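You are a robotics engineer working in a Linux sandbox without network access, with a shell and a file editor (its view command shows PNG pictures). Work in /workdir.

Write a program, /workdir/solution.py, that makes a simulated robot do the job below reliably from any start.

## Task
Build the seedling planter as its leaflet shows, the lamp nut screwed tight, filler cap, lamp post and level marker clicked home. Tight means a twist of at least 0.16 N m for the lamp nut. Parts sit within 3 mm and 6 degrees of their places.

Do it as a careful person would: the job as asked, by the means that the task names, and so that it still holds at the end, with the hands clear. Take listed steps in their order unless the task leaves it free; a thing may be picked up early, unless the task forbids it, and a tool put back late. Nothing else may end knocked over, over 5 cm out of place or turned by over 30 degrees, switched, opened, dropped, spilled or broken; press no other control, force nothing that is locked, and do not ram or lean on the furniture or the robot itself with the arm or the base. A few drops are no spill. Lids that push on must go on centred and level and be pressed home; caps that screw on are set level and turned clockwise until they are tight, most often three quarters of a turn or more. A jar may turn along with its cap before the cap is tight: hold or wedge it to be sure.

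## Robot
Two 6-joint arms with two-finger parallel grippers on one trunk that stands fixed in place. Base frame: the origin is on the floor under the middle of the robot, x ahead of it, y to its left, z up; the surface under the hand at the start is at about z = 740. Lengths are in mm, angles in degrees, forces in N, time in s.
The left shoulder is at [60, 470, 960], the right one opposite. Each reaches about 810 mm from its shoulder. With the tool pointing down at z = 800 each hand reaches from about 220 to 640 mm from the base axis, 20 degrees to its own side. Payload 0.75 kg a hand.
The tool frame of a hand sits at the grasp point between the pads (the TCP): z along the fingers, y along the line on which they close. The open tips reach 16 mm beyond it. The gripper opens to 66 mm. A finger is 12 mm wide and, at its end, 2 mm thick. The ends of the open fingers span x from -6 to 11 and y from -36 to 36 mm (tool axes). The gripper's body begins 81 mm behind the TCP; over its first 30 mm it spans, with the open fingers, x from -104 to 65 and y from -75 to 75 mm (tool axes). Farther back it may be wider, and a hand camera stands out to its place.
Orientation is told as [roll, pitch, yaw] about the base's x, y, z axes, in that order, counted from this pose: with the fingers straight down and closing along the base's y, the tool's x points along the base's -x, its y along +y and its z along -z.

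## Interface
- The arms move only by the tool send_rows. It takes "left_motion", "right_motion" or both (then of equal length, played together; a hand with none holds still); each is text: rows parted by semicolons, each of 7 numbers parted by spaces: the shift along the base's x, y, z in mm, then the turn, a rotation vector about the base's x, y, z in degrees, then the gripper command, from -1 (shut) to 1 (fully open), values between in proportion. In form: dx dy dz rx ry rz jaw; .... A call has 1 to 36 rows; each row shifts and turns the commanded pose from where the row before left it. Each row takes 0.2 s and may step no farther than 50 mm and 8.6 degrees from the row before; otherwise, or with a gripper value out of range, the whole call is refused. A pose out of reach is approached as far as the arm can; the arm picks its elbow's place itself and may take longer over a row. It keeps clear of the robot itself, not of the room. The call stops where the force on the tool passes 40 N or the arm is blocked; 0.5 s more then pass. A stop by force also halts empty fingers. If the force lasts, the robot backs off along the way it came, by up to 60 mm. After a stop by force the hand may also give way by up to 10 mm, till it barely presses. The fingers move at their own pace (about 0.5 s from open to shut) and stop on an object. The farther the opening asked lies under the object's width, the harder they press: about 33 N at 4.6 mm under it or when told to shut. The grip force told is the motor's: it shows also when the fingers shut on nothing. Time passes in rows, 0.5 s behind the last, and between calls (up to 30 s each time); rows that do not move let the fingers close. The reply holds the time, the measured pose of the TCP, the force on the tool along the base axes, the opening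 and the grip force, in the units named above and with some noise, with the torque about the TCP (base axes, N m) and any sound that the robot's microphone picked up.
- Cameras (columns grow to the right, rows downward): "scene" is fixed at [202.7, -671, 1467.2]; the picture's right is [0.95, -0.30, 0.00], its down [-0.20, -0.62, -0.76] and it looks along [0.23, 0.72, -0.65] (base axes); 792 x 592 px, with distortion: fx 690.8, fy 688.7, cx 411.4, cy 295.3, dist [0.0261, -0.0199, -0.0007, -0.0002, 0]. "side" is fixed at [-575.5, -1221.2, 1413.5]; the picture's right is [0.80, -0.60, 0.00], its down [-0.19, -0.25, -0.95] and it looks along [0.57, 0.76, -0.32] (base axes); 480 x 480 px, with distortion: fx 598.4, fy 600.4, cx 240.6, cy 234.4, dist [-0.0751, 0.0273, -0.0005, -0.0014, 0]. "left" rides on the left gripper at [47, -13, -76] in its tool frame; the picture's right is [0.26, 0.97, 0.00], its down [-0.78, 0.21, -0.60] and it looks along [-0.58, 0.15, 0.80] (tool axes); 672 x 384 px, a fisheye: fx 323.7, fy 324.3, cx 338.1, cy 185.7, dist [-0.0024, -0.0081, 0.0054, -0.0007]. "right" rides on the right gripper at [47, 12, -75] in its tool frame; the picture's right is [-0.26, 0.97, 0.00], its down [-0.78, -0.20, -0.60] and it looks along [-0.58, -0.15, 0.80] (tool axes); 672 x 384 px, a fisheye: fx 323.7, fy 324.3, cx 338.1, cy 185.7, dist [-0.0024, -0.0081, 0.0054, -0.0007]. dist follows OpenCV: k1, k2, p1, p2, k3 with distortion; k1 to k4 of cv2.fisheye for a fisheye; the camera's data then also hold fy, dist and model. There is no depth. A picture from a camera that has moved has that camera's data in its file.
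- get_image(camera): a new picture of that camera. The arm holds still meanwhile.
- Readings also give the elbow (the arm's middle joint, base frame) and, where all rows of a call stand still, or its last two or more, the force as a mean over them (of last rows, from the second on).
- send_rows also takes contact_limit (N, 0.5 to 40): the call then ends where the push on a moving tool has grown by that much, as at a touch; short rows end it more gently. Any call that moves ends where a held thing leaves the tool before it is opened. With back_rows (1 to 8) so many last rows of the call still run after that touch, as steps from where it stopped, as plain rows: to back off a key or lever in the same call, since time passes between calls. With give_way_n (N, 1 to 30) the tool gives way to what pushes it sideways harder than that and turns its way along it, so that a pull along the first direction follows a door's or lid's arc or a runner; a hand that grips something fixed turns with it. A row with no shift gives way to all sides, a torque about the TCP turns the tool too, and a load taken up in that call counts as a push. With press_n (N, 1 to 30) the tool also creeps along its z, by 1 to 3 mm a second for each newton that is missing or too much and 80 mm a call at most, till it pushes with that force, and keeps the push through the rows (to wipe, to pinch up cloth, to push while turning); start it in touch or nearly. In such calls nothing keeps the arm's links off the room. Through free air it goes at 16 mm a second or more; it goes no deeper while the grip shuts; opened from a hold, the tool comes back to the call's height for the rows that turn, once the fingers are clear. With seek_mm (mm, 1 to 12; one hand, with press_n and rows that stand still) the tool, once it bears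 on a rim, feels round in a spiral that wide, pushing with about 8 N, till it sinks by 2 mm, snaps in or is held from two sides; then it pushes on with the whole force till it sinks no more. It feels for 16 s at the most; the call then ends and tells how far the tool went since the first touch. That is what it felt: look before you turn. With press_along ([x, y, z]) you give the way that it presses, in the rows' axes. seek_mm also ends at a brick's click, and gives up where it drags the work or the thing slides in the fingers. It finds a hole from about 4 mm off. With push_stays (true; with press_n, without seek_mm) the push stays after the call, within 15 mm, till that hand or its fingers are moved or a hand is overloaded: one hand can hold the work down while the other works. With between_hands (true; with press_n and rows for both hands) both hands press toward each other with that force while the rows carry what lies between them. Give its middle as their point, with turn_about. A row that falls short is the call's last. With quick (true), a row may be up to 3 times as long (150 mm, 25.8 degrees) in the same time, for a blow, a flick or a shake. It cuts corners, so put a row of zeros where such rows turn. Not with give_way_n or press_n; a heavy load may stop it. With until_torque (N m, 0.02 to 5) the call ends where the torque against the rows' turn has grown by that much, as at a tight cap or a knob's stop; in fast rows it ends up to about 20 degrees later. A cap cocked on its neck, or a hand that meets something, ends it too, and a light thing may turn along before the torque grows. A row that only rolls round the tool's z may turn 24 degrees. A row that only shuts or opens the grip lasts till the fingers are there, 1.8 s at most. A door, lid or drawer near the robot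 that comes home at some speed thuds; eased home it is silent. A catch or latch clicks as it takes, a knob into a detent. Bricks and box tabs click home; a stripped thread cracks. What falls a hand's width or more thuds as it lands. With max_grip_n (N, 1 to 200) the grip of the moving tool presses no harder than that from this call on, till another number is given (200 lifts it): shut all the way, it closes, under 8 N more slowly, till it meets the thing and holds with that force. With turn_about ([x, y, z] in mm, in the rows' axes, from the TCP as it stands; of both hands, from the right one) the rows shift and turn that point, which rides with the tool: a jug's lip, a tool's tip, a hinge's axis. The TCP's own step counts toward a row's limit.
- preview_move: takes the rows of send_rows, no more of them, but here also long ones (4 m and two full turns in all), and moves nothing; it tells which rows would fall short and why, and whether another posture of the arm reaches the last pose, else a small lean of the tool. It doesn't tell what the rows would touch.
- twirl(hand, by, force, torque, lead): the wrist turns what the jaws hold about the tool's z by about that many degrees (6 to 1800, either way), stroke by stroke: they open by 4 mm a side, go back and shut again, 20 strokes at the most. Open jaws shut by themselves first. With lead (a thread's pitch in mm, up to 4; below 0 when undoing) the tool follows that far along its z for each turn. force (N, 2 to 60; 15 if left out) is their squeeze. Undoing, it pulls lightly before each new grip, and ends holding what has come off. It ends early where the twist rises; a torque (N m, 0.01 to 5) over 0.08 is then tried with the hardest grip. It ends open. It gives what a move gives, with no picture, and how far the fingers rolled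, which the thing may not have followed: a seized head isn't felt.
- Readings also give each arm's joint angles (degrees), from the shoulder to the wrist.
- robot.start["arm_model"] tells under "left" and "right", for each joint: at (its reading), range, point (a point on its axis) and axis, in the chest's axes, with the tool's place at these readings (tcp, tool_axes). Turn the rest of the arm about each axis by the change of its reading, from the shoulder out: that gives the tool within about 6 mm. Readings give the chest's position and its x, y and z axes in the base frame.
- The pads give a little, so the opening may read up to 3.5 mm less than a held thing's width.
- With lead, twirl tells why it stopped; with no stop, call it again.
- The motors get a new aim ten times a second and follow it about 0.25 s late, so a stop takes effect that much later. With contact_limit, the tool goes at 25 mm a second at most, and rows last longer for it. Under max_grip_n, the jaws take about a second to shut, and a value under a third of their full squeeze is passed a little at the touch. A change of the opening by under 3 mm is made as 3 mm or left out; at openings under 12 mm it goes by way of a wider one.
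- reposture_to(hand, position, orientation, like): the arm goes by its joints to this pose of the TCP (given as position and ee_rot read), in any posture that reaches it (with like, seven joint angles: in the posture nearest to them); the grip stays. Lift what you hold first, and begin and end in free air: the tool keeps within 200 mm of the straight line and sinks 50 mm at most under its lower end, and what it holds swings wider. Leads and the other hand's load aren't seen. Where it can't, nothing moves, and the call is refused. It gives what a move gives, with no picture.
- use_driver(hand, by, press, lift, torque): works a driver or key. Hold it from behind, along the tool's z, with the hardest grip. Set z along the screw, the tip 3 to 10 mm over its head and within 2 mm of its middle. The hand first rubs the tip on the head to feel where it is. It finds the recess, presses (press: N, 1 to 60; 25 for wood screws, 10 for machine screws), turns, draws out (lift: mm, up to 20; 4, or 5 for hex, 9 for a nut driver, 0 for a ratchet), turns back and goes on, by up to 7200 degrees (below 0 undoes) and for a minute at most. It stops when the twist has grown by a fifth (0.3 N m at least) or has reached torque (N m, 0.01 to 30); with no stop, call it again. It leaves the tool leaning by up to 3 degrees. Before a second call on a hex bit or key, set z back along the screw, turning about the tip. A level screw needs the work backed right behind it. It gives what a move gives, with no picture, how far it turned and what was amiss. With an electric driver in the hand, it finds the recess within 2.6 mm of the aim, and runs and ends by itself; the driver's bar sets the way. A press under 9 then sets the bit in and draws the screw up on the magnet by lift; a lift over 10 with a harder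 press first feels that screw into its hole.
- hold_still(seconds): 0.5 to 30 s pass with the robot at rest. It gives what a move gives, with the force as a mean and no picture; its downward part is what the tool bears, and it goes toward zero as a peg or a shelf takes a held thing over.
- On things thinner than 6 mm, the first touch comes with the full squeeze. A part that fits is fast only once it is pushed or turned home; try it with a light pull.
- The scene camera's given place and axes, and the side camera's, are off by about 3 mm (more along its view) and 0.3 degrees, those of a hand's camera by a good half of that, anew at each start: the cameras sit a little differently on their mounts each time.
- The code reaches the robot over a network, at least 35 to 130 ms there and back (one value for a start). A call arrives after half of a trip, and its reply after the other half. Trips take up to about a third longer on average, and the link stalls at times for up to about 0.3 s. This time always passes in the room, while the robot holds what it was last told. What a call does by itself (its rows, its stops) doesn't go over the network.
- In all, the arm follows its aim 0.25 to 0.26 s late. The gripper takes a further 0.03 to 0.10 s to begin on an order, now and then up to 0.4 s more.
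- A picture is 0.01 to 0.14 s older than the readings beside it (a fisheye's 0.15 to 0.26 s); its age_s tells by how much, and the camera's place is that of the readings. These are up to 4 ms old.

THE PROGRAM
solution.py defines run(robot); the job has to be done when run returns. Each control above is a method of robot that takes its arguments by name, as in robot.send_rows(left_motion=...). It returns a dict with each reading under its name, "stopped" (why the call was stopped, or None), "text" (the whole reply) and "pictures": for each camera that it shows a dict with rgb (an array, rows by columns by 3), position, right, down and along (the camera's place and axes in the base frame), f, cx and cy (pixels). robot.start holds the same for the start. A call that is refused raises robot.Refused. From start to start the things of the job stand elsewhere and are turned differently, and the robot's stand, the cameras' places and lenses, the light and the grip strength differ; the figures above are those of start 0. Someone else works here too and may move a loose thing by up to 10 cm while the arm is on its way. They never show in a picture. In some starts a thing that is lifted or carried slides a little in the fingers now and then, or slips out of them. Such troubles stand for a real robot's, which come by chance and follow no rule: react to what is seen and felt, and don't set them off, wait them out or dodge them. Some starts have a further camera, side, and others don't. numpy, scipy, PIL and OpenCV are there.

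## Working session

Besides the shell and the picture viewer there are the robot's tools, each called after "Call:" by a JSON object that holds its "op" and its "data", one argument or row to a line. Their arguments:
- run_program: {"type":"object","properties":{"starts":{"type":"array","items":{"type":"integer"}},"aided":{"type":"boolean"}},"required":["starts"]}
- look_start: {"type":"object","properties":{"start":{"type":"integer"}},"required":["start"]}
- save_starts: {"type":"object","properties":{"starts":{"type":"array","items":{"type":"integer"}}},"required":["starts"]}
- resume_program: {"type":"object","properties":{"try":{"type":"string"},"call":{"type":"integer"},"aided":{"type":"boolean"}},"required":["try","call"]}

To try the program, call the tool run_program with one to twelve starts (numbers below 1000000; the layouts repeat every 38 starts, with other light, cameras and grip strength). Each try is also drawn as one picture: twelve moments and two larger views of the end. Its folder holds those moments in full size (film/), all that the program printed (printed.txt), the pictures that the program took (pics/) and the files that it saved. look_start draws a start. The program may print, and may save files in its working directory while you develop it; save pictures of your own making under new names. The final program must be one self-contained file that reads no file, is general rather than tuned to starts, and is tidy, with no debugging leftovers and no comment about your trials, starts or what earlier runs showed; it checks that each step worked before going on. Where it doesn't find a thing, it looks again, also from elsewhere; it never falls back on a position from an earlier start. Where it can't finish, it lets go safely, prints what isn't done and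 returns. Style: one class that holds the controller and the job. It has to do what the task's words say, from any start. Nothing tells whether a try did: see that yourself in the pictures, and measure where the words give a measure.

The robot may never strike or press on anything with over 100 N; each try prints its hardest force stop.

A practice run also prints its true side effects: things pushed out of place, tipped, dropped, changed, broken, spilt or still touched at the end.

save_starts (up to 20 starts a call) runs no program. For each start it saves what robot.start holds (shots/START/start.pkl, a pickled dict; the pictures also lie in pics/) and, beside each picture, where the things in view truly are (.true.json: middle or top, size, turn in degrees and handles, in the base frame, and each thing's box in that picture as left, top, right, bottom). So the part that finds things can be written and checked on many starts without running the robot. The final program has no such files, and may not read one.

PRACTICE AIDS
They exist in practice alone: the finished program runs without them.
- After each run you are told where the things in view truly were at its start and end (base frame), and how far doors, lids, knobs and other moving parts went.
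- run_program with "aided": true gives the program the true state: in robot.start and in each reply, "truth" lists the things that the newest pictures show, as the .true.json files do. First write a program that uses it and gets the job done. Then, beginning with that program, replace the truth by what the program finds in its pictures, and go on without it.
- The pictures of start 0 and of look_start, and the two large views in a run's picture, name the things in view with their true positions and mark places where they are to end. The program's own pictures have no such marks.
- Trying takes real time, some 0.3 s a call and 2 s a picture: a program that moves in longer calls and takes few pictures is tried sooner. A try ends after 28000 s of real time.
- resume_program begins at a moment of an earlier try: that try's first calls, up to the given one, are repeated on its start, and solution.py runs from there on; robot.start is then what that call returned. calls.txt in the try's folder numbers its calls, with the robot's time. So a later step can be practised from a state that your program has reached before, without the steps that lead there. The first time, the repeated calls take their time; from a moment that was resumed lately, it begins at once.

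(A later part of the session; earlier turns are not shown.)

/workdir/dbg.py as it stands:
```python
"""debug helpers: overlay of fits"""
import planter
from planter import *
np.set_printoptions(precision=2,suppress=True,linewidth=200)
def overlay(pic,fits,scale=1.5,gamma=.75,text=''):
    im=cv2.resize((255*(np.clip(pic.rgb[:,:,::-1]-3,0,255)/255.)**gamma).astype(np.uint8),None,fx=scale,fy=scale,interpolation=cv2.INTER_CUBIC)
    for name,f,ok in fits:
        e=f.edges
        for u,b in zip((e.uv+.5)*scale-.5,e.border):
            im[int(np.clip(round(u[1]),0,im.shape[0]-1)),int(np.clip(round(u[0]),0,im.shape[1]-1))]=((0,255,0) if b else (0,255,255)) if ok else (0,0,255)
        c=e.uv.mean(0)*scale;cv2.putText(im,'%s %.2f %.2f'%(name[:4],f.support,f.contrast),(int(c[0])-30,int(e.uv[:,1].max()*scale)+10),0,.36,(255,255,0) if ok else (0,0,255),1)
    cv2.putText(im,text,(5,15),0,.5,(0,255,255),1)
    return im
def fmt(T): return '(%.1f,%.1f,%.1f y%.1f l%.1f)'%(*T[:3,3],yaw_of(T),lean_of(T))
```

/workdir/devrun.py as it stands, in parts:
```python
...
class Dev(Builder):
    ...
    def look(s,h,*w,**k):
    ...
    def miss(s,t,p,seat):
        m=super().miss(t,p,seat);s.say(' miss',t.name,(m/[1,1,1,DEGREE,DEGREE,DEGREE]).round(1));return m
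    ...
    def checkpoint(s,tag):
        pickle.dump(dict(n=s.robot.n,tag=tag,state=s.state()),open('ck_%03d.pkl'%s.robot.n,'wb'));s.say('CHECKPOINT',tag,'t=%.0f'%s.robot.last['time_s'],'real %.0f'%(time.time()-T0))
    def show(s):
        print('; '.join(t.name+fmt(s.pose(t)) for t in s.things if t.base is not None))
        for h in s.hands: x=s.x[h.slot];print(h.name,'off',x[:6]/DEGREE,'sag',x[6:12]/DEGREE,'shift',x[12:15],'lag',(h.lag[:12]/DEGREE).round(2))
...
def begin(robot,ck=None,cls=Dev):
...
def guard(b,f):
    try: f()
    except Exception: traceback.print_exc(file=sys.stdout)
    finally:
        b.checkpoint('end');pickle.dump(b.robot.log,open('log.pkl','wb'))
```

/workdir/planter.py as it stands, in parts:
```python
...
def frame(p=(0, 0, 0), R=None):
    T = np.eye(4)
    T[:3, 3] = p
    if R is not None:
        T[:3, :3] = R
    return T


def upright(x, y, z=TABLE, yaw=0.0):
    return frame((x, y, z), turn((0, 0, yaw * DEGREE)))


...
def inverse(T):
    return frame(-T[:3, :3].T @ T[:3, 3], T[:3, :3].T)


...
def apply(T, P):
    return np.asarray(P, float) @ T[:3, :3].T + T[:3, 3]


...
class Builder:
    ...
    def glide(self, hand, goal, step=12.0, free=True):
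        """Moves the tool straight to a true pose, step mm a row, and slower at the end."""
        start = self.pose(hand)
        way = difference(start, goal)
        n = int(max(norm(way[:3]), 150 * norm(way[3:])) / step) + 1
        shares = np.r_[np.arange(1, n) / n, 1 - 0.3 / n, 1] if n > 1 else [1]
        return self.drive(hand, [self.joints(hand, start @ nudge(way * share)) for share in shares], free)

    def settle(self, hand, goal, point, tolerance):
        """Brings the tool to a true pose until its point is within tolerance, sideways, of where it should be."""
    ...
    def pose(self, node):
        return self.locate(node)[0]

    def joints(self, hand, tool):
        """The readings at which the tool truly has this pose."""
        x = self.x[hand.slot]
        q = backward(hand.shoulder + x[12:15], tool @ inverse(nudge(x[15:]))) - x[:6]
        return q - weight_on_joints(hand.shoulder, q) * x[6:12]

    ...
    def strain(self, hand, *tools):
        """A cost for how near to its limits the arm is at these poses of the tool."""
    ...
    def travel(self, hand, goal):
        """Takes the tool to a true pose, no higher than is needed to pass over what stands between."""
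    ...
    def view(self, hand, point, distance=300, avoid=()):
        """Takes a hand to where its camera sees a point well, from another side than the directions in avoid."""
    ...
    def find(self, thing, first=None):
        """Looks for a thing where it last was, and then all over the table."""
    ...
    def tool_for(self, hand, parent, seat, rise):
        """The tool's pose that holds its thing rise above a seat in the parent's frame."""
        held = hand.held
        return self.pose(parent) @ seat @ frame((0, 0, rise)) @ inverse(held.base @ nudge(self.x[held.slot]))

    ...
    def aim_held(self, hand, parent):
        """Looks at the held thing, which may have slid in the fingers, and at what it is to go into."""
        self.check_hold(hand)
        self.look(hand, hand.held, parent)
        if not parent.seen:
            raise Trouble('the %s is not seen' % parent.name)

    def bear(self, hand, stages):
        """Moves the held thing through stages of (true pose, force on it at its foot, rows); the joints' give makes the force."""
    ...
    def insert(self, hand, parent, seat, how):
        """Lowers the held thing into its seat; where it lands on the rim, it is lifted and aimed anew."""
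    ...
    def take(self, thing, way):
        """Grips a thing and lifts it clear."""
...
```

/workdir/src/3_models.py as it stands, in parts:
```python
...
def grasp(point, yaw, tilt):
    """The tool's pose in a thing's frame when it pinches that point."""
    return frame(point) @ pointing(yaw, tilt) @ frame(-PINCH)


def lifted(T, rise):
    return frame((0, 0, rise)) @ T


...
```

```bash
cd /workdir && cat src/5_plan.py; cat devrun.py; cat solution.py
```

```text
    # ------------------------------------------------------------ planning

    def obstacles(self, *but):
        """The models of all that stands about, with the inverses of their poses and their middles."""
        placed_models = [(t.model, self.pose(t)) for t in self.things if t.base is not None and all(t is not b for b in but)]
        return [(model, inverse(T), apply(T, model.middle)) for model, T in placed_models + self.fixtures]

    def clearance(self, balls, obstacles):
        """The least distance from these balls (base frame) to the obstacles, up to 30 mm."""
        P, radius, least = balls[:, :3], balls[:, 3], 30.0
        for model, to_model, middle in obstacles:
            near = norm(P - middle) - radius < model.size + least
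            if near.any():
                least = min(least, (distance(model.parts, apply(to_model, P[near])) - radius[near]).min())
        return least

    def room(self, hand, tool, balls, obstacles):
        """How clear of the table and the obstacles the forearm and these balls (tool's frame) are."""
        points = forward(hand.shoulder, backward(hand.shoulder, tool))[1]
        balls = np.vstack([np.c_[apply(tool, balls[:, :3]), balls[:, 3]],
                           np.c_[np.linspace(points[2], points[3], 7), np.full(7, 45)]])
        return min(self.clearance(balls, obstacles), (balls[:, 2] - balls[:, 3]).min() - TABLE)

    def strain(self, hand, *tools):
        """A cost for how near to its limits the arm is at these poses of the tool."""
        worst = 0
        for tool in tools:
            q = backward(hand.shoulder + self.x[hand.slot][12:15], tool) - self.x[hand.slot][:6]
            if (q < LIMITS[0]).any() or (q > LIMITS[1]).any():
                return np.inf
            q = q / DEGREE
            worst = max(worst, (max(-42 - q[2], 0) / 18) ** 2 + (max(32 - q[4], 0) / 15) ** 2 + (q[3] / 70) ** 2
                        + (max(abs(q[5]) - 150, 0) / 25) ** 2 + (max(q[1] - 58, 0) / 10) ** 2)
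        return worst

    def plan(self, thing, goal, rise, hands=None):
        """The best way to carry a thing to a goal that it meets from rise above: cost, hand, grasp, goal and width."""
        start, obstacles, options = self.pose(thing), self.obstacles(thing), []
        for hand, (rank, (point, yaws, width)), tilt in itertools.product(hands or self.hands, enumerate(thing.kind.grips), TILTS):
            turns = np.arange(0, 360, 360 // thing.kind.fold)
            picks, places = {}, {}
            for yaw in yaws:
                tool = start @ grasp(point, yaw, tilt)
                picks[yaw] = self.strain(hand, tool, backed(tool, HOVER), lifted(tool, 40)) + awkwardness(tool) / 3
            for yaw in np.unique(np.add.outer(yaws, turns) % 360):
                tool = goal @ grasp(point, yaw, tilt)
                places[yaw] = self.strain(hand, tool, lifted(tool, rise)) + awkwardness(tool)
            for yaw, spin in itertools.product(yaws, turns):
                cost = picks[yaw] + places[(yaw + spin) % 360] + rank
                if cost < np.inf:
                    options.append((cost + abs(wrap(yaw_of(goal) + spin - yaw_of(start))) / 600,
                                    hand, point, width, tilt, yaw, spin))
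        best, rooms = Bag(cost=np.inf), {}
        for cost, hand, point, width, tilt, yaw, spin in sorted(options, key=lambda option: option[0]):
            if cost > best.cost:
                break
            for end, pose, angle, spare in (('pick', start, yaw, PICK_SPARE), ('place', goal, (yaw + spin) % 360, PLACE_SPARE)):
                key = end, hand.name, point, width, tilt, angle
                if key not in rooms:
                    tool = pose @ grasp(point, angle, tilt)
                    balls = hand_balls(min(width + spare, 66))
                    balls[:, 3] -= 6 * (balls[:, 2] > 0)
                    rooms[key] = self.room(hand, lifted(tool, thing.kind.drop * (end == 'place')), balls, obstacles)
                cost += np.inf if rooms[key] < 1 else (max(8 - rooms[key], 0) / 4) ** 2
            if cost < best.cost:
                best = Bag(cost=cost, hand=hand, grasp=grasp(point, yaw, tilt), spin=upright(0, 0, 0, spin), width=width)
        return best

    def raised(self, hand, tool, height):
        """The tool's pose lifted to at least that height, and drawn in as far as the arm's reach asks."""
        tool = lifted(tool, max(height - tool[2, 3], 0))
        inward = unit((hand.shoulder - tool[:3, 3]) * [1, 1, 0])
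        for _ in range(40):
            if backward(hand.shoulder, tool)[2] > -58 * DEGREE or height == 0:
                break
            tool = frame(6 * inward) @ tool
        return tool

    def travel(self, hand, goal):
        """Takes the tool to a true pose, no higher than is needed to pass over what stands between."""
        for other in self.hands:
            if other is not hand and other.out:
                self.rest(other)
        hand.out = True
        start, obstacles = self.pose(hand), self.obstacles(hand.held)
        balls = hand_balls(max(hand.opening, hand.gap))
        if hand.held:
            P = apply(inverse(start) @ self.pose(hand.held), hand.held.model.P)
            balls = np.vstack([balls, np.c_[P, np.zeros(len(P))][::len(P) // 150 + 1]])
        ends = [self.room(hand, tool, balls, obstacles) for tool in (start, goal)]
        offset = self.joints(hand, goal) - backward(hand.shoulder, goal)
        best = None
        for height in [0, *np.arange(min(start[2, 3], goal[2, 3]) + 25, 1130, 25)]:
            over = [self.raised(hand, tool, height) for tool in (start, goal)]
            path = [backward(hand.shoulder, tool) for tool in straight(start, over[0])]
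            across = [backward(hand.shoulder, tool) for tool in over]
            path += list(np.linspace(*across, int(abs(across[1] - across[0]) @ [35, 35, 25, 10, 12, 8]) + 2))
            path += [backward(hand.shoulder, tool) for tool in straight(over[1], goal)]
            if np.min(np.array(path)[:, 4]) < 8 * DEGREE:
                continue
            spare = np.inf
            for q in path:
                tool = forward(hand.shoulder, q)[0]
                need = min(16, *(room - 1 + 0.1 * norm(tool[:3, 3] - end[:3, 3]) for room, end in zip(ends, (start, goal))))
                spare = min(spare, self.room(hand, tool, balls, obstacles) - need)
                if best and spare < best[0]:
                    break
            if best is None or spare > best[0]:
                best = spare, path
            if spare >= 0:
                break
        if best is None or best[0] < -10:
            raise Trouble('no free way for the %s hand' % hand.name)
        path = np.array(best[1])
        path += np.linspace(hand.q - path[0], offset, len(path))
        self.drive(hand, paced(hand.shoulder, path))

    def rest(self, hand):
        """Takes a hand out of the other's way."""
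        others_out = [other.out for other in self.hands]
        for other in self.hands:
            other.out = False
        self.travel(hand, frame(hand.shoulder * [1, 0.9, 0] + [230, 0, 990]) @ pointing(0, 0))
        for other, out in zip(self.hands, others_out):
            other.out = out and other is not hand

    def view(self, hand, point, distance=300, avoid=()):
        """Takes a hand to where its camera sees a point well, from another side than the directions in avoid."""
        obstacles, balls, here, options = self.obstacles(hand.held), hand_balls(66), hand.q, []
        for yaw, tilt, far in itertools.product(range(-180, 180, 20), (-15, 0, 15, 30), (1, 1.2, 1.45)):
            tool = pointing(yaw, tilt)
            sight = tool[:3, :3] @ unit(np.array([-0.42 if hand.held is None else -0.25, 0, 1]))
            tool[:3, 3] = point - far * distance * sight - tool[:3, :3] @ hand.mount[:3, 3]
            cost = self.strain(hand, tool)
            if cost < np.inf:
                cost += 4 * (far - 1) + norm(backward(hand.shoulder, tool) - here) / 2 + (tilt / 40) ** 2
                options.append((cost + sum(4 * math.exp(-(norm(sight - s) / 0.35) ** 2) for s in avoid), tool, sight))
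        for _, tool, sight in sorted(options, key=lambda option: option[0]):
            if self.room(hand, tool, balls, obstacles) > 25 + 40 * bool(hand.held) and tool[2, 3] > self.floor:
                self.travel(hand, tool)
                return sight
        return None

"""dev wrapper: logs, overlays, checkpoints"""
import sys,os,json,pickle,time,traceback,importlib
sys.path.insert(0,'/workdir')
from dbg import *
class Rob:
    def __init__(s,robot,n=0): s.r=robot;s.start=robot.start;s.n=n;s.log=[];s.last=robot.start;s.Refused=robot.Refused;s.truth=robot.start.get('truth')
    def __getattr__(s,name):
        f=getattr(s.r,name)
        def g(**kw):
            t=time.time();r=f(**kw);s.n+=1
            if 'time_s' in r: s.last=r
            if r.get('truth'): s.truth=r['truth']
            s.log.append(dict(n=s.n,name=name,kw=kw,r={k:v for k,v in r.items() if k!='pictures'},dt=time.time()-t,pic={c:{k:v for k,v in p.items() if k!='rgb'} for c,p in r.get('pictures',{}).items()}))
            extra=[l for l in r.get('text','').split('\n') if l and not l.startswith(('time_s','left_','right_','chest','stops so far','stopped in row')) and 'joints allow' not in l] if name!='get_image' else []
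            if r.get('stopped') or extra: print('   #%d'%s.n,name,'STOP' if r.get('stopped') else '',r.get('stopped') or '',extra)
            return r
        return g
class Dev(Builder):
    verbose=1
    def say(s,*a): print('#%d'%s.robot.n,*a,flush=True)
    def photograph(s,h): s.pic=super().photograph(h);s.fits=[];return s.pic
    def match(s,pic,h,t):
        f=super().match(pic,h,t)
        if f: s.fits.append([t.name,f,False]);f.t=t
        return f
    def absorb(s,h,t,f):
        for e in s.fits:
            if e[1] is f: e[2]=True
        super().absorb(h,t,f)
    def look(s,h,*w,**k):
        was={id(t):s.pose(t) for t in w if t.base is not None};known=[t.known for t in s.things]
        ok=super().look(h,*w,**k);os.makedirs('ov',exist_ok=True)
        fits=[e for e in s.fits if e[2] or e[1].support>.45 or e[0] in [t.name for t in w]]
        cv2.imwrite('ov/%03d.jpg'%s.robot.n,overlay(s.pic,fits,text=str(s.robot.n)),[cv2.IMWRITE_JPEG_QUALITY,92])
        q={}
        for n,f,o in s.fits:
            if o or id(f.t) not in q: q[id(f.t)]='%.2f/%.2f/%d'%(f.support,f.contrast,f.count)
        s.say(' look',h.name[0],' '.join('%s%s[%s] d=%s'%('' if t.seen else '!',t.name,q.get(id(t),''),(difference(was[id(t)],s.pose(t))/[1,1,1,DEGREE,DEGREE,DEGREE]).round(1) if id(t) in was and t.base is not None else '') for t in w),
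              *[('+' if t.known else 'LOST ')+t.name for t,k in zip(s.things,known) if k!=t.known])
        pickle.dump(dict(h=h.name,state=s.state()),open('ov/%03d.pkl'%s.robot.n,'wb')) if s.verbose>1 else 0
        return ok
    def drive(s,h,path,free=True,**k):
        q0=h.q;r=super().drive(h,path,free,**k)
        if s.verbose>1:
            e=forward(h.shoulder,h.q)[0][:3,3]-forward(h.shoulder,path[-1])[0][:3,3]
            s.say('   drive',h.name[0],len(path),'mv',((path[-1]-q0)/DEGREE).round(1),'err',((h.q-path[-1])/DEGREE).round(2),'tcp',e.round(1),'' if free else 'C F%s gap %s'%(s.F,h.gap))
        return r
    def grip(s,h,o): super().grip(h,o);s.say(' grip',o,'gap',h.gap,'F',s.robot.last[h.name+'_grip_force'])
    def pick(s,t,w):
        T=s.pose(t)@w.grasp;s.say('PICK',t.name,fmt(s.pose(t)),w.hand.name,'cost %.1f tilt %.0f'%(w.cost,180-lean_of(T)),(s.joints(w.hand,T)/DEGREE).round(0));return super().pick(t,w)
    def miss(s,t,p,seat):
        m=super().miss(t,p,seat);s.say(' miss',t.name,(m/[1,1,1,DEGREE,DEGREE,DEGREE]).round(1));return m
    def send(s,h,aims,**k):
        r=super().send(h,aims,**k);s.F=s.robot.last[h.name+'_contact_force'];s.Tq=s.robot.last[h.name+'_ft_torque']
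        if s.verbose>2 or getattr(s,'pushing',0): s.say('   send',h.name[0],fmt(s.pose(h.held or h)),'F',s.F,'T',s.Tq,'gap',h.gap)
        return r
    def push(s,*a): s.pushing=1;r=super().push(*a);s.pushing=0;return r
    def state(s): return {k:v for k,v in s.__dict__.items() if k not in('robot','pic','fits')}
    def checkpoint(s,tag):
        pickle.dump(dict(n=s.robot.n,tag=tag,state=s.state()),open('ck_%03d.pkl'%s.robot.n,'wb'));s.say('CHECKPOINT',tag,'t=%.0f'%s.robot.last['time_s'],'real %.0f'%(time.time()-T0))
    def show(s):
        print('; '.join(t.name+fmt(s.pose(t)) for t in s.things if t.base is not None))
        for h in s.hands: x=s.x[h.slot];print(h.name,'off',x[:6]/DEGREE,'sag',x[6:12]/DEGREE,'shift',x[12:15],'lag',(h.lag[:12]/DEGREE).round(2))
T0=time.time()
def begin(robot,ck=None,cls=Dev):
    if ck is None: return cls(Rob(robot))
    c=pickle.load(open(ck,'rb'));b=cls.__new__(cls);b.__dict__.update(c['state']);b.robot=Rob(robot,c.get('n') or int(os.path.basename(ck)[-7:-4]))
    b.__dict__.setdefault('snaps',0)
    for t in b.things:
        if t.model is t.kind.model: t.model=KINDS[t.name].model
        elif t.name=='post': t.model=BARE_POST
        t.kind=KINDS[t.name]
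    return b
def guard(b,f):
    try: f()
    except Exception: traceback.print_exc(file=sys.stdout)
    finally:
        b.checkpoint('end');pickle.dump(b.robot.log,open('log.pkl','wb'))
import sys;sys.path.insert(0,'/workdir')
from devrun import *
def run(robot):
    b=begin(robot,'/workdir/runs/020_start1/ck_471.pkl');b.verbose=2
    def f():
        for n in ('head',):
            t=b.the(n);how=FITTINGS[n][0];b.fit_in(n,how);b.miss(t,t.parent,how.seat);b.checkpoint(n)
    guard(b,f)
```

```bash
cd /workdir && cat src/6_job.py; cat v/dry.py
```

```text
    # ------------------------------------------------------------ handling

    def find(self, thing, first=None):
        """Looks for a thing where it last was, and then all over the table."""
        sights = []
        last = [] if thing.base is None else [(self.pose(thing)[:2, 3], far) for far in (250, 300, 330)]
        kin = [self.pose(t)[:2, 3] for t in self.all(thing.name) if t.base is not None] or [WORKPLACE[:2, 3]]
        for spot, far in last + [(spot, 280) for spot in SEARCH_SPOTS[norm(SEARCH_SPOTS - np.mean(kin, 0)).argsort()]]:
            hand = min(self.hands, key=lambda h: norm(h.shoulder[:2] - spot) + 1000 * bool(h.held) - 80 * h.out)
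            hand, first = first or hand, None
            hand.opening = hand.opening if hand.held else 66
            sights.append(self.view(hand, np.r_[spot, TABLE + 20], far, [s for s in sights[-2:] if s is not None]))
            if sights[-1] is not None and self.look(hand, thing):
                return
        raise Trouble('the %s is not to be found' % thing.name)

    def pick(self, thing, way):
        """Grips a thing by a planned way, aiming anew from just above it."""
        hand, planned = way.hand, self.pose(thing)
        hand.opening = 66
        self.travel(hand, backed(planned @ way.grasp, HOVER))
        for _ in range(3):
            if not self.look(hand, thing):
                thing.known = thing.parent is not None
                raise Trouble('the %s is not where it was' % thing.name)
            if norm(self.pose(thing)[:3, 3] - planned[:3, 3]) > 20:
                raise Trouble('the %s has been moved' % thing.name)
            above = backed(self.pose(thing) @ way.grasp, HOVER)
            if norm(difference(self.pose(hand), above)[:2]) < 6:
                break
            self.glide(hand, above)
        tool = self.pose(thing) @ way.grasp
        hand.opening = min(way.width + PICK_SPARE, 66)
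        self.glide(hand, backed(tool, 22))
        self.glide(hand, backed(tool, 3), 8)
        self.settle(hand, tool, PINCH, 0.9)
        base = inverse(self.pose(hand)) @ self.pose(thing)
        self.grip(hand, 0)
        if abs(hand.gap - way.width + 1.5) > 4:
            self.let_go(hand, way.width + PICK_SPARE)
            raise Trouble('the %s was missed' % thing.name)
        base[1, 3] -= apply(base @ way.grasp, PINCH)[1]
        self.put(thing, hand, base, [1, 0.5, 1, 0.8, 1, 1.2])
        hand.held = thing

    def let_go(self, hand, opening):
        """Opens the fingers and draws them back."""
        self.grip(hand, min(opening, 66))
        hand.held = None
        self.glide(hand, backed(self.pose(hand), 45), 14, free=False)

    def check_hold(self, hand):
        if hand.gap < 2:
            thing, hand.held = hand.held, None
            self.put(thing, None, upright(*self.pose(thing)[:2, 3]), [20, 20, 1, 1, 1, 0])
            thing.known = False
            raise Trouble('the %s slipped out' % thing.name)

    def tool_for(self, hand, parent, seat, rise):
        """The tool's pose that holds its thing rise above a seat in the parent's frame."""
        held = hand.held
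        return self.pose(parent) @ seat @ frame((0, 0, rise)) @ inverse(held.base @ nudge(self.x[held.slot]))

    def miss(self, thing, parent, seat):
        """Where a thing is from its seat."""
        return difference(self.pose(parent) @ seat, self.pose(thing))

    def park(self, thing, corridor):
        """Sets a thing down at a free spot outside the corridor."""
        start = self.pose(thing)
        obstacles = self.obstacles(thing) + corridor
        spots = [np.array([x, y, TABLE + 10]) for x in range(262, 480, 18) for y in range(-420, 560, 18)]
        spots = [s for s in spots if self.clearance(np.r_[s, thing.model.hi[0] + 12][None], obstacles) >= 30]
        for spot in sorted(spots, key=lambda s: norm(s - start[:3, 3]) + s[0])[:40:3]:
            seat = upright(*spot[:2], yaw=yaw_of(start))
            way = self.plan(thing, seat, 40)
            if way.cost < 6:
                break
        else:
            raise Trouble('no place to set the %s aside' % thing.name)
        hand, seat = way.hand, seat @ way.spin
        self.take(thing, way)
        self.travel(hand, self.tool_for(hand, None, seat, 20))
        self.check_hold(hand)
        self.look(hand, thing)
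        self.glide(hand, self.tool_for(hand, None, seat, -1.5), 7, free=False)
        here = self.pose(thing)
        self.put(thing, None, upright(*here[:2, 3], yaw=yaw_of(here)), [2, 2, 0.3, 0.1, 0.1, 3 * (thing.kind.fold < 24)])
        self.let_go(hand, way.width + PICK_SPARE)

    # ------------------------------------------------------------ the job

    def survey(self):
        """Finds the cameras' mounts and the parts."""
        for hand in self.hands:
            hand.mount = fit_mount(self.photograph(hand), hand.mount, hand.gap)
            self.look(hand)
        for hand, spots in zip(self.hands[::-1], SURVEY[::-1]):
            for spot in spots:
                if self.view(hand, np.r_[spot, TABLE + 20]) is not None:
                    self.look(hand)
        for thing in self.things:
            if not thing.known:
                self.find(thing)
        self.floor = 0
        trough = self.pose(self.the('trough'))
        self.fixtures.append((LEAFLET, upright(max(trough[0, 3] + 110, 705), trough[1, 3])))

    def trough_route(self, start, point):
        """The roomiest way to tow a point of the trough to where it lies at the workplace."""
        trough = self.the('trough')
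        large = self.obstacles(*[t for t in self.things if t.name not in ('deck', 'head')])
        P = trough.model.P[trough.model.P[:, 2] > 55][::3] * [1, 1, 0.2]
        first, last = apply(start, point)[:2], apply(WORKPLACE, point)[:2]
        share, routes = np.linspace(0, 1, int(norm(last - first) / 12) + 3)[1:, None], []
        for bow in (0, -0.06, 0.06, -0.12, 0.12, -0.18, 0.18):
            aside = 4 * bow * share * (1 - share) * (last - first)[::-1] * [-1, 1]
            route = towed(start, point, first + share * (last - first) + aside)
            room = np.array([self.clearance(np.c_[apply(T, P), np.zeros(len(P))], large) for T in route])
            routes.append((np.minimum(room - 14, 0).sum() - abs(bow), route))
        return max(routes, key=lambda entry: entry[0])[1]

    def clear_way(self, route):
        """Sets aside the small parts that the trough would meet on a route."""
        corridor = [(self.the('trough').model, inverse(T), T[:3, 3]) for T in route]
        for thing in self.things:
            foot = np.r_[self.pose(thing)[:2, 3], TABLE + 3, thing.model.hi[0]]
            if thing.model.size < 60 and self.clearance(foot[None], corridor) < 18:
                self.park(thing, corridor)

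    def tow(self, point, yaws, width):
        """Pinches the trough's wall at a point and draws that to its place; the wrist follows the trough's swing."""
        trough, best = self.the('trough'), Bag(cost=np.inf)
        route, obstacles = self.trough_route(self.pose(trough), point), self.obstacles(trough)
        for hand, yaw, tilt in itertools.product(self.hands, yaws, TILTS[:7]):
            grip = grasp(point, yaw, tilt)
            tools = [backed(route[0] @ grip, HOVER)] + [T @ grip for T in route[::4] + route[-1:]]
            cost = self.strain(hand, *tools) + (tilt / 25) ** 2
            if cost < best.cost and min(self.room(hand, tool, hand_balls(25), obstacles) for tool in tools) > 8:
                best = Bag(cost=cost, hand=hand, grasp=grip, width=width)
        if best.cost == np.inf:
            raise Trouble('no way to tow the trough')
        hand = best.hand
        self.pick(trough, best)
        tools = [self.tool_for(hand, None, T, 0) for T in route]
        self.drive(hand, paced(hand.shoulder, np.array([self.joints(hand, tool) for tool in tools]), 25), free=False)
        self.drive(hand, [2 * self.joints(hand, tools[-1]) - hand.q], free=False)
        here = self.pose(trough)
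        self.put(trough, None, upright(*here[:2, 3], yaw=yaw_of(here)), [8, 8, 0.3, 0.1, 0.1, 5])
        self.let_go(hand, 30)
        self.find(trough, hand)

    def fetch_trough(self):
        """Tows the trough, end by end, to where both arms reach all of it."""
        trough = self.the('trough')
        for _ in range(6):
            route, due = [self.pose(trough)], []
            for grip in trough.kind.grips:
                if norm(apply(route[-1], grip[0]) - apply(WORKPLACE, grip[0])) > 12:
                    route += self.trough_route(route[-1], grip[0])
                    due.append(grip)
            if not due:
                return
            self.clear_way(route)
            self.tow(*due[0])

    def aim_held(self, hand, parent):
        """Looks at the held thing, which may have slid in the fingers, and at what it is to go into."""
        self.check_hold(hand)
        self.look(hand, hand.held, parent)
        if not parent.seen:
            raise Trouble('the %s is not seen' % parent.name)

    def bear(self, hand, stages):
        """Moves the held thing through stages of (true pose, force on it at its foot, rows); the joints' give makes the force."""
        held, path, q = hand.held, [], hand.q
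        in_tool = held.base @ nudge(self.x[held.slot])
        for pose, force, rows in stages:
            goal = self.joints(hand, pose @ inverse(in_tool))
            tool, points, axes = forward(hand.shoulder, goal)
            goal = goal + COMPLIANCE * torques(points, axes, (tool @ in_tool)[:3, 3], force)
            path += list(np.linspace(q, goal, rows + 1)[1:])
            q = goal
        return self.drive(hand, path, free=False)

    def lead_in(self, hand, parent, seat, how):
        """Starts the held thing in its seat: leaning, so that one side dips in first and feels its way to the wall."""
        thing, rim = hand.held, seat @ frame((0, 0, how.entry))
        balls, obstacles = hand_balls(hand.gap), self.obstacles(thing)

        def leaning(side, shift, rise, share=1.0):
            return rim @ frame(np.sign(how.reach) * shift * side + rise * UP, turn(share * how.lean * np.cross(UP, side)))

        def cost(side):
            tool = self.tool_for(hand, parent, leaning(side, -2, 0), 0)
            return self.strain(hand, tool) + max(6 - self.room(hand, tool, balls, obstacles), 0)

        side = min(np.c_[unit(QUADRANTS), np.zeros(4)], key=cost)
        foot = apply(inverse(self.pose(hand)), self.pose(thing)[:3, 3])
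        above = self.tool_for(hand, parent, leaning(side, -2, abs(how.reach) * how.lean + 4), 0)
        self.glide(hand, above, 8)
        self.settle(hand, above, foot, 1.2)
        place = self.pose(parent)
        toward = np.sign(how.reach) * (place @ rim)[:3, :3] @ side
        for st in [(place @ leaning(side, -2, 0), -2 * UP, 3),
                         (place @ leaning(side, 0, 0), 3 * toward - 2 * UP, 4),
                         (place @ leaning(side, 0, -2, 0.6), 2 * toward - 2 * UP, 2),
                         (place @ leaning(side, 0, -4, 0), -2 * UP, 3)]:
            self.bear(hand, [st])
            self.miss(thing, parent, seat)

    def insert(self, hand, parent, seat, how):
        """Lowers the held thing into its seat; where it lands on the rim, it is lifted and aimed anew."""
        thing = hand.held
        for attempt in range(5):
            self.travel(hand, self.tool_for(hand, parent, seat, how.entry + 14))
            self.aim_held(hand, parent)
            if how.lean:
                self.lead_in(hand, parent, seat, how)
            else:
                foot = apply(inverse(self.pose(hand)), self.pose(thing)[:3, 3])
                self.glide(hand, self.tool_for(hand, parent, seat, how.entry + 6))
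                self.settle(hand, self.tool_for(hand, parent, seat, how.entry + 3), foot, 1)
            self.bear(hand, [(self.pose(parent) @ seat @ frame(thing.kind.drop * UP), -1.5 * UP * (not thing.kind.drop), 4)])
            if self.miss(thing, parent, seat)[2] < max(how.entry - 2.5, thing.kind.drop + 3):
                return
        raise Trouble('the %s does not go in' % thing.name)

    def push(self, hand, force):
        """Presses the held thing straight down, harder and harder up to about that force, until it snaps in."""
        pose = self.pose(hand.held)
        for share in np.linspace(0.2, 1, 6):
            if self.snaps or not self.bear(hand, [(pose, -share * force * UP, 1)]):
                break
        self.bear(hand, [(self.pose(hand.held), 0 * UP, 1)])

    def take(self, thing, way):
        """Grips a thing and lifts it clear."""
        rise = 45 if thing.parent or thing.name == 'post' else 22
        start = self.pose(thing)
        self.pick(thing, way)
        if thing.name == 'post' and thing.model is not BARE_POST:
            thing.model = BARE_POST
            self.fixtures.append((EMPTY_HOLDER, start))
        self.glide(way.hand, lifted(self.pose(way.hand), rise), free=False)
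        self.check_hold(way.hand)
        self.look(way.hand, thing)

    def choose(self, name, how):
        """The loose part of that name that is best taken to a seat next, and the way to do it."""
        goal, options = self.pose(self.the(how.parent)) @ how.seat, []
        loose = [t for t in self.all(name) if not t.done]
        for thing in sorted(loose, key=lambda t: min(norm(h.shoulder - self.pose(t)[:3, 3]) for h in self.hands)):
            options.append((thing, self.plan(thing, goal, how.entry + 16)))
            if options[-1][1].cost < 5:
                break
        return min(options, key=lambda option: option[1].cost)

    def fit_in(self, name, how):
        """Takes a part from where it is to its seat."""
        parent = self.the(how.parent)
        thing, way = self.choose(name, how)
        if way.cost == np.inf:
            raise Trouble('no way to carry the %s' % name)
        hand, seat = way.hand, how.seat @ way.spin
        self.take(thing, way)
        self.snaps = 0
        self.insert(hand, parent, seat, how)
        if how.force:
            self.push(hand, how.force)
        self.put(thing, parent, how.seat, [1.5, 1.5, 2, 2, 2, 2 * (thing.kind.fold < 24)])
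        self.let_go(hand, way.width + PLACE_SPARE)
        self.look(hand, thing, parent)
        thing.done = True

    def job(self):
        self.fetch_trough()
        for name, fittings in FITTINGS.items():
            for how in fittings:
                self.fit_in(name, how)


def run(robot):
    Builder(robot).build()
"""kinematic dry run: dry.py [-v] layouts..."""
import sys;sys.path.insert(0,'/workdir')
from dbg import *
import pickle,time,traceback
PO=pickle.load(open('/workdir/v/poses.pkl','rb'))
def layout(k):
    P=dict(PO[k]);P['post']=[upright(686,-296 if k else -194)]
    if 'nut' in P and P['nut'][0][1,3]>0: del P['nut']
    for n in('cap','nut'):
        j=k
        while n not in P:
            j=(j+1)%38;c=PO[j].get(n)
            if c and c[0][1,3]<200 and min(distance(KINDS[m].model.parts,apply(inverse(T),c[0][:3,3]+[0,0,9])[None])[0] for m in P for T in P[m])>45: P[n]=c
    return P
class R:
    def __init__(s,st): s.start=st
class Dry(Builder):
    def __init__(s,k,v):
        super().__init__(R(pickle.load(open('/workdir/shots/%d/start.pkl'%k,'rb'))));s.v=v;s.t=0;s.pics=0;s.notes=[];s.worst=99;s.parks=0
        for n,Ts in layout(k).items():
            for t,T in zip(s.all(n),Ts): s.put(t,None,T,[0]*6)
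        s.floor=0;tr=s.pose(s.the('trough'));s.fixtures.append((LEAFLET,upright(max(tr[0,3]+110,705),tr[1,3])))
        for h,o in zip(s.hands,(2.5,2.5)): s.x[h.slot.start+4]=o*DEGREE
    def send(s,h,aims,**k): s.t+=.2*len(aims)+.6;return True
    def drive(s,h,path,free=True,**k):
        s.t+=.2*len(path)+1;h.q=np.array(path[-1])
        if min(q[4] for q in path)<6*DEGREE or max(abs(q[5]) for q in path)>178*DEGREE: s.notes.append('LIMIT')
        return True
    def grip(s,h,o): h.opening=o;h.gap=max(o,getattr(s,'w',0)-1);s.t+=1.2
    def look(s,h,*w,**k):
        s.pics+=1
        for t in w: t.seen=True
        return True
    def push(s,h,*a): s.t+=3;return True
    def park(s,t,*a): s.parks+=1;return super().park(t,*a)
    def pick(s,t,w):
        s.w=w.width;T=s.pose(t)@w.grasp
        if s.v: print('PICK',t.name,fmt(s.pose(t)),w.hand.name,'cost %.1f tilt %.0f'%(w.cost,180-lean_of(T)),(s.joints(w.hand,T)/DEGREE).round(0))
        s.notes.append('%s%s%.0f/%.0f'%(t.name[:3],w.hand.name[0].upper(),w.cost,180-lean_of(T)));return super().pick(t,w)
    def let_go(s,h,o):
        if s.v: print('   drop',fmt(s.pose(h.held)),(h.q/DEGREE).round(0))
        return super().let_go(h,o)
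def one(a):
    k,v=a;b=Dry(k,v);t=time.time()
    try: b.job()
    except Exception as e:
        b.notes.append('\n   FAIL '+(repr(e) if isinstance(e,Trouble) and not v else traceback.format_exc()))
    return '%d t=%d pics=%d cpu=%.0f %s'%(k,b.t,b.pics,time.time()-t,' '.join(b.notes))
if __name__=='__main__':
    v='-v' in sys.argv;ks=[int(a) for a in sys.argv[1:] if a!='-v'] or range(38)
    import multiprocessing as mp
    for r in (map if v else mp.Pool(2).imap)(one,[(k,v) for k in ks]): print(r,flush=True)
```

```bash
cd /workdir && cat dbg.py && cat v/zz.py && tail -30 runs/021_start1/printed.txt && ls runs/021_start1 runs/021_start1/film
```

```text
"""debug helpers: overlay of fits"""
import planter
from planter import *
np.set_printoptions(precision=2,suppress=True,linewidth=200)
def overlay(pic,fits,scale=1.5,gamma=.75,text=''):
    im=cv2.resize((255*(np.clip(pic.rgb[:,:,::-1]-3,0,255)/255.)**gamma).astype(np.uint8),None,fx=scale,fy=scale,interpolation=cv2.INTER_CUBIC)
    for name,f,ok in fits:
        e=f.edges
        for u,b in zip((e.uv+.5)*scale-.5,e.border):
            im[int(np.clip(round(u[1]),0,im.shape[0]-1)),int(np.clip(round(u[0]),0,im.shape[1]-1))]=((0,255,0) if b else (0,255,255)) if ok else (0,0,255)
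        c=e.uv.mean(0)*scale;cv2.putText(im,'%s %.2f %.2f'%(name[:4],f.support,f.contrast),(int(c[0])-30,int(e.uv[:,1].max()*scale)+10),0,.36,(255,255,0) if ok else (0,0,255),1)
    cv2.putText(im,text,(5,15),0,.5,(0,255,255),1)
    return im
def fmt(T): return '(%.1f,%.1f,%.1f y%.1f l%.1f)'%(*T[:3,3],yaw_of(T),lean_of(T))
"""zz.py run n:name[:k] ... zoom on fitted things"""
import sys;sys.path.insert(0,'/workdir')
from v.replay import *
import v.m as M
run=glob.glob('runs/%s_*'%sys.argv[1])[0];F=Fake(run);out=[];size=int(os.environ.get('S',600))
for a in sys.argv[2:]:
    n,name,*k=a.split(':');b,h=restore(run,int(n),F)
    t=b.all(name)[int(k[0])] if k else h.held if h.held and h.held.name==name else min([t for t in b.all(name) if t.base is not None],key=lambda t:norm(b.relative(h,t)[0][:3,3]))
    pose=b.relative(h,t)[0];free=b.pic.free
    e=visible_edges(b.pic,t.model,pose,[(o.model,b.relative(h,o)[0]) for o in b.things if o.known and o is not t]);o,c=find_edges(b.pic,e,4)
    im=zoom(b.pic,e.uv,size,float(os.environ.get('G',1.3)),extra=(e.uv+o[:,None]*e.normal)[c>.05],pad=float(os.environ.get('P',.8)));cv2.putText(im,a,(5,15),0,.5,(0,255,255));out.append(im)
    if h.held is t: print(a,fmt(b.pose(t)),'in tool',(t.base@nudge(b.x[t.slot]))[:3,3],'nudge',b.x[t.slot]/[1,1,1,DEGREE,DEGREE,DEGREE])
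M.montage(out,'v/a.png',min(len(out),1800//size))
#471 PICK head (528.3,-290.5,740.1 y179.5 l0.0) right cost 0.0 tilt 0 [ 21.  45. -11.   1.  54. -66.]
#472    drive r 11 mv [-15.6   8.8  21.9 -15.  -29.   14.7] err [-0.11 -0.28  0.13  0.12 -0.5   0.04] tcp [1.8 0.  1.9] 
#473  look r head[1.00/0.69/144] d=[0.7 0.2 0.  0.  0.  0.1]
#474    drive r 4 mv [ 0.2  3.   0.9 -0.1 -3.1 -0. ] err [ 0.06 -0.01  0.15  0.13  0.36 -0.08] tcp [-2.3  0.1 -0.6] 
#475    drive r 4 mv [-0.1  2.1  0.  -0.1 -2.6  0.1] err [ 0.07  0.    0.04  0.07  0.05 -0.15] tcp [-0.7  0.6 -0.2] 
#476    drive r 1 mv [-0.1  0.3 -0.  -0.1 -0.4  0.2] err [ 0.05 -0.12  0.08 -0.13 -0.45  0.24] tcp [1.3 0.6 0.8] 
#477    drive r 1 mv [-0.1  0.1 -0.1  0.1  0.5 -0.2] err [ 0.06  0.06  0.03 -0.14 -0.36  0.25] tcp [ 0.7  0.4 -0.6] 
#478    drive r 1 mv [-0.1 -0.1 -0.   0.1  0.4 -0.2] err [ 0.02 -0.   -0.02  0.01  0.02  0.02] tcp [-0.1  0.2  0.1] 
#479  grip 0 gap 27.4 F 32.5
#480    drive r 3 mv [ 0.  -2.4 -0.2  0.   2.6 -0. ] err [ 0.02  0.11  0.24 -0.08 -0.22  0.09] tcp [-1.  -0.4 -2. ] C F[7.6, 4.0, -8.9] gap 27.4
#481  look r head[0.92/0.58/90] d=[ 0.1 -0.4 -0.1 -0.   0.   0.2]
#482    drive r 17 mv [ 29.9  -4.6 -30.5   0.3  35.   30.2] err [ 0.02  0.36 -0.06  0.08 -0.18 -0.08] tcp [ 0.2  1.  -3.1] 
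#483  look r head[0.82/0.61/56] d=[ 0.5 -0.1 -0.5  0.  -0.   0.1] post[0.94/0.85/67] d=[-0.4  0.1  0.1  0.   0.1 -0.1]
#484    drive r 4 mv [  0.4  -9.   16.9  -1.2 -16.    0.9] err [ 0.    0.14 -0.42 -0.03  0.31 -0.07] tcp [0.4 0.4 0.9] 
#485    drive r 3 mv [-0.   0.4  1.5  0.  -1.2  0.1] err [ 0.05 -0.3  -0.52 -0.12  0.07 -0.11] tcp [1.1 1.5 5.7] C F[7.9, 9.0, 16.9] gap 27.4
#485  miss head [ 1.   0.7 20.3 -5.6  5.8  0.2]
#486    drive r 4 mv [-0.1  0.7 -0.5 -0.  -0.3  0.1] err [ 0.14  0.35 -0.42  0.01  0.65  0.2 ] tcp [-1.4  0.4 -1.2] C F[-13.7, -15.6, -5.2] gap 27.4
#486  miss head [-0.5 -1.  15.2 -5.2  5.5 -0.1]
#487    drive r 2 mv [-0.3  2.6 -4.4  0.5  4.6 -0.5] err [ 0.12 -0.32  0.51 -0.04 -0.31 -0.07] tcp [-1.3 -0.1  0.2] C F[-10.0, -13.6, -4.4] gap 27.4
#487  miss head [ 0.1 -0.3 13.9 -3.3  3.5  0.2]
#488    drive r 3 mv [-0.3  5.3 -8.7  0.8  8.9 -0.2] err [ 0.02 -0.   -0.24  0.05  0.1  -0.17] tcp [0.  0.7 1.3] C F[-12.1, -14.1, -3.8] gap 27.4
#488  miss head [ 0.5  0.1 12.1  0.4 -0.3  0.2]
#489    drive r 4 mv [-0.   0.   3.  -0.1 -3.1  0.2] err [-0.01  0.12 -0.7   0.08  0.37  0.06] tcp [0.7 1.1 2.6] C F[10.8, 15.1, 13.8] gap 27.4
#489  miss head [-0.2 -0.5 -1.4  0.2 -0.2 -0.1]
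#490  grip 37 gap 37.4 F 0.1
#491    drive r 5 mv [ 0.   0.4 -9.4 -0.   8.9 -0. ] err [ 0.01 -0.09  0.38 -0.18 -0.04  0.21] tcp [-0.2 -1.1 -1.1] C F[-15.7, -18.8, -7.7] gap 37.4
#492  look r head[0.94/0.91/87] d=[0.3 0.6 0.3 2.6 0.2 0.5] post[0.97/0.00/29] d=[-0.1  0.2  0.1  0.  -0.   0.1]
#492  miss head [0.4 0.5 0.2 2.5 0.2 0.4]
#492 CHECKPOINT head t=864 real 74
#492 CHECKPOINT end t=864 real 74
runs/021_start1:
calls.txt
ck_492.pkl
film
film.png
log.pkl
ov
pics
printed.txt
solution.py

runs/021_start1/film:
00_825s.png
01_825s.png
02_825s.png
03_825s.png
04_825s.png
05_825s.png
06_864s.png
07_864s.png
08_864s.png
09_864s.png
10_864s.png
11_864s.png
```

```bash
cd /workdir && cat > solution.py <<'EOF'
import sys;sys.path.insert(0,'/workdir')
from devrun import *
def run(robot):
    b=begin(robot,'/workdir/runs/021_start1/ck_492.pkl');b.verbose=2
    def f():
        b.show()
        t=b.the('nut');how=FITTINGS['nut'][0];post=b.the('post')
        print('known',t.known)
        if not t.known: b.find(t)
        hand=b.hands[1];hand.opening=66
        b.view(hand,b.pose(t)[:3,3]+[0,0,10],170);b.look(hand,t)
        best=None
        for yaw in ANY:
            g=grasp((0,0,9),yaw,0)@frame((2,0,0))
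            for spin in ANY:
                goal=b.pose(post)@how.seat@upright(0,0,0,spin)
                c=b.strain(hand,b.pose(t)@g,goal@g,lifted(goal@g,30))
                c+=abs(b.joints(hand,goal@g)[5])+.3*abs(b.joints(hand,b.pose(t)@g)[5])
                if best is None or c<best.cost: best=Bag(cost=c,hand=hand,grasp=g,spin=upright(0,0,0,spin),width=29)
        seat=how.seat@best.spin
        b.take(t,best)
        b.checkpoint('nut taken')
        b.travel(hand,b.tool_for(hand,post,seat,how.entry+14))
        b.aim_held(hand,post)
        foot=apply(inverse(b.pose(hand)),b.pose(t)[:3,3])
        b.glide(hand,b.tool_for(hand,post,seat,how.entry+6))
        b.settle(hand,b.tool_for(hand,post,seat,how.entry+3),foot,0.7)
        b.look(hand,t,post)
        b.miss(t,post,seat)
        b.checkpoint('nut above')
        b.bear(hand,[(b.pose(post)@seat@frame((0,0,how.entry-4)),-2*UP,4)])
        b.miss(t,post,seat)
        b.look(hand,t,post)
        b.miss(t,post,seat)
        b.checkpoint('nut on')
        pickle.dump(seat,open('seat.pkl','wb'))
    guard(b,f)
EOF
```

```text
(no output)
```

Call:
{"op": "resume_program", "data": {
  "try": "021_start1",
  "call": 492,
  "aided": true
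}}

```text
start 1: the program ran to its end; ended at 889 s after 17 calls; force stops 0; side effects: pl knob is still touched; picture: runs/022_start1/film.png
truly, at the start (base frame, mm): planter trough middle [574.0, 36.0, 771.0], turned -99.0 degrees; water pump middle [397.0, 163.0, 765.0], turned -114.0 degrees; level float middle [413.0, 79.0, 782.0], turned -77.0 degrees; planter deck middle [548.0, 278.0, 757.0], turned 5.0 degrees; net pot middle [342.0, 301.0, 760.0], turned -106.0 degrees; seedling plug middle [372.0, 385.0, 770.0], turned -111.0 degrees; grow dome middle [338.0, -269.0, 760.0], turned -130.0 degrees; net pot middle [489.0, 405.0, 760.0], turned -110.0 degrees; seedling plug middle [528.0, 489.0, 770.0], turned -38.0 degrees; grow dome middle [416.0, -371.0, 760.0], turned -126.0 degrees; net pot middle [596.0, 399.0, 760.0], turned -66.0 degrees; seedling plug middle [607.0, 509.0, 770.0], turned -2.0 degrees; grow dome middle [567.0, -377.0, 760.0], turned -73.0 degrees; net pot middle [777.0, 364.0, 760.0], turned -95.0 degrees; seedling plug middle [694.0, 472.0, 770.0], turned 53.0 degrees; grow dome middle [752.0, -351.0, 760.0], turned -87.0 degrees
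truly, at the end (base frame, mm): planter trough middle [397.0, 4.0, 771.0], turned 179.0 degrees; level float middle [291.0, -6.0, 788.0], turned -78.0 degrees; planter deck middle [397.0, 23.0, 813.0], turned 179.0 degrees; net pot middle [291.0, 46.0, 794.0], turned -106.0 degrees; seedling plug middle [292.0, 47.0, 806.0], turned -111.0 degrees; grow dome middle [291.0, 47.0, 826.0], turned -132.0 degrees; net pot middle [361.0, 47.0, 794.0], turned -106.0 degrees; seedling plug middle [361.0, 47.0, 806.0], turned -35.0 degrees; grow dome middle [361.0, 47.0, 826.0], turned -154.0 degrees; net pot middle [431.0, 44.0, 794.0], turned -68.0 degrees; seedling plug middle [431.0, 43.0, 806.0], turned -2.0 degrees; grow dome middle [432.0, 43.0, 826.0], turned -91.0 degrees; net pot middle [503.0, 43.0, 794.0], turned -111.0 degrees; seedling plug middle [504.0, 42.0, 806.0], turned 67.0 degrees; grow dome middle [503.0, 43.0, 826.0], turned -23.0 degrees; grow lamp middle [396.0, -1.0, 930.0], turned 180.0 degrees
ift [ 3.9  -1.47  0.89] lag [-0.08 -0.14 -0.06 -0.33 -0.16 -0.3   0.12  1.23  0.42  0.06  0.18  0.11]
right off [ 0.07  0.54 -0.24 -0.77  1.92 -1.91] sag [ 0.   -0.01 -0.04  0.22  0.05  0.  ] shift [-2.06 -1.21  2.03] lag [-0.08 -0.15 -0.06 -0.62 -0.33 -0.3   0.13  1.22  0.17  0.08  0.21  0.16]
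known True
#493    drive r 14 mv [ -8.5 -11.2  49.9   0.2 -39.4  40.2] err [ 0.02  0.04 -0.12  0.03  0.04  0.06] tcp [0.2 0.5 0.2] 
#494  look r nut[0.98/0.80/58] d=[-0.9  0.2 -0.   0.  -0.   0. ]
#494 PICK nut (391.9,-146.1,740.0 y0.0 l0.0) right cost 0.1 tilt 0 [44. 40.  0.  1. 48.  1.]
#495    drive r 4 mv [ 1.2  6.1 -5.5  0.1 -0.5 -3.8] err [ 0.02 -0.11  0.39 -0.05  0.16 -0.01] tcp [-2.  -1.9 -0.9] 
#496  look r nut[0.93/0.69/58] d=[-0.  -0.2  0.  -0.  -0.   0. ]
#497    drive r 4 mv [-0.1  3.2  0.3  0.  -3.9 -0. ] err [ 0.08  0.08 -0.18 -0.02 -0.04  0.  ] tcp [0.3 1.2 0.1] 
#498    drive r 4 mv [-0.1  2.2  0.3  0.  -2.3 -0. ] err [ 0.05 -0.09  0.16  0.01 -0.3   0.03] tcp [-0.1  0.5  0.1] 
#499    drive r 1 mv [-0.   0.5 -0.2 -0.  -0.1 -0. ] err [ 0.02 -0.15  0.12  0.02 -0.11 -0.01] tcp [-0.1  0.2  0.7] 
#500  grip 0 gap 28.1 F 33.3
#501    drive r 3 mv [ 0.  -2.6 -0.1 -0.   2.8  0. ] err [-0.    0.   -0.06 -0.03  0.15 -0.06] tcp [-0.  -0.2  0.2] C F[-0.7, 1.1, -8.1] gap 28.1
#502  look r nut[0.97/0.50/33] d=[ 0.2 -0.1 -0.3 -0.6  0.3 -0. ]
#502 CHECKPOINT nut taken t=878 real 79
#503    drive r 17 mv [  6.9   0.3 -42.4   0.3  41.7  -7.2] err [-0.1   0.36 -0.78  0.25  0.48 -0.18] tcp [0.6 0.6 0.8] 
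#504  look r nut[0.97/0.79/30] d=[-0.2 -0.4  0.1 -0.3  0.3 -0.1] post[0.67/0.00/27] d=[-0.1 -0.1 -0.  -0.  -0.  -0. ]
#505    drive r 1 mv [ 0.1 -0.8  3.2 -0.2 -2.8  0.1] err [ 0.07 -0.07  0.08  0.01 -0.16 -0.12] tcp [-0.4  0.7  0.3] 
#506    drive r 1 mv [-0.1  0.   0.6 -0.  -0.4  0.1] err [ 0.09  0.13  0.11 -0.25 -0.03  0.29] tcp [-0.1 -0.2 -1.8] 
#507  look r nut[0.96/0.78/26] d=[ 0.1  0.  -0.2 -0.3  0.3 -0. ] post[0.86/0.00/29] d=[ 0.  -0.1  0.  -0.  -0.  -0. ]
#507  miss nut [-0.1 -0.4 11.7 -0.7  0.3 -0.2]
#507 CHECKPOINT nut above t=886 real 91
#508    drive r 4 mv [-0.1 -0.2  2.4  0.3 -2.1 -0.3] err [ 0.    0.02 -0.78  0.02  0.48  0.16] tcp [0.6 0.8 3.9] C F[14.2, 19.5, 5.4] gap 28.1
#508  miss nut [ 0.1  0.1  5.3 -0.2  0.3 -0.2]
#509  look r nut[0.95/0.65/22] d=[ 0.1  0.1 -0.1 -0.4  0.1 -0. ] post[0.77/0.00/30] d=[-0.   0.1  0.   0.  -0.   0. ]
#509  miss nut [ 0.2  0.3  5.2 -0.6  0.4 -0.2]
#509 CHECKPOINT nut on t=888 real 97
#509 CHECKPOINT end t=888 real 97
```

```bash
cd /workdir && G=1.6 P=1.3 S=600 python v/zz.py 022 494:nut 496:nut 504:nut 507:post 509:nut 509:post
```

```text
504:nut (390.5,-58.2,969.1 y14.2 l0.5) in tool [ 2.04 -0.24 20.9 ] nudge [ 0.21 -0.13 -0.21 -0.97  0.53 -0.03]
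509:nut (390.3,-57.9,948.7 y13.9 l0.8) in tool [ 1.85 -0.31 21.18] nudge [ 0.39 -0.04 -0.49 -1.62  0.98 -0.03]
```

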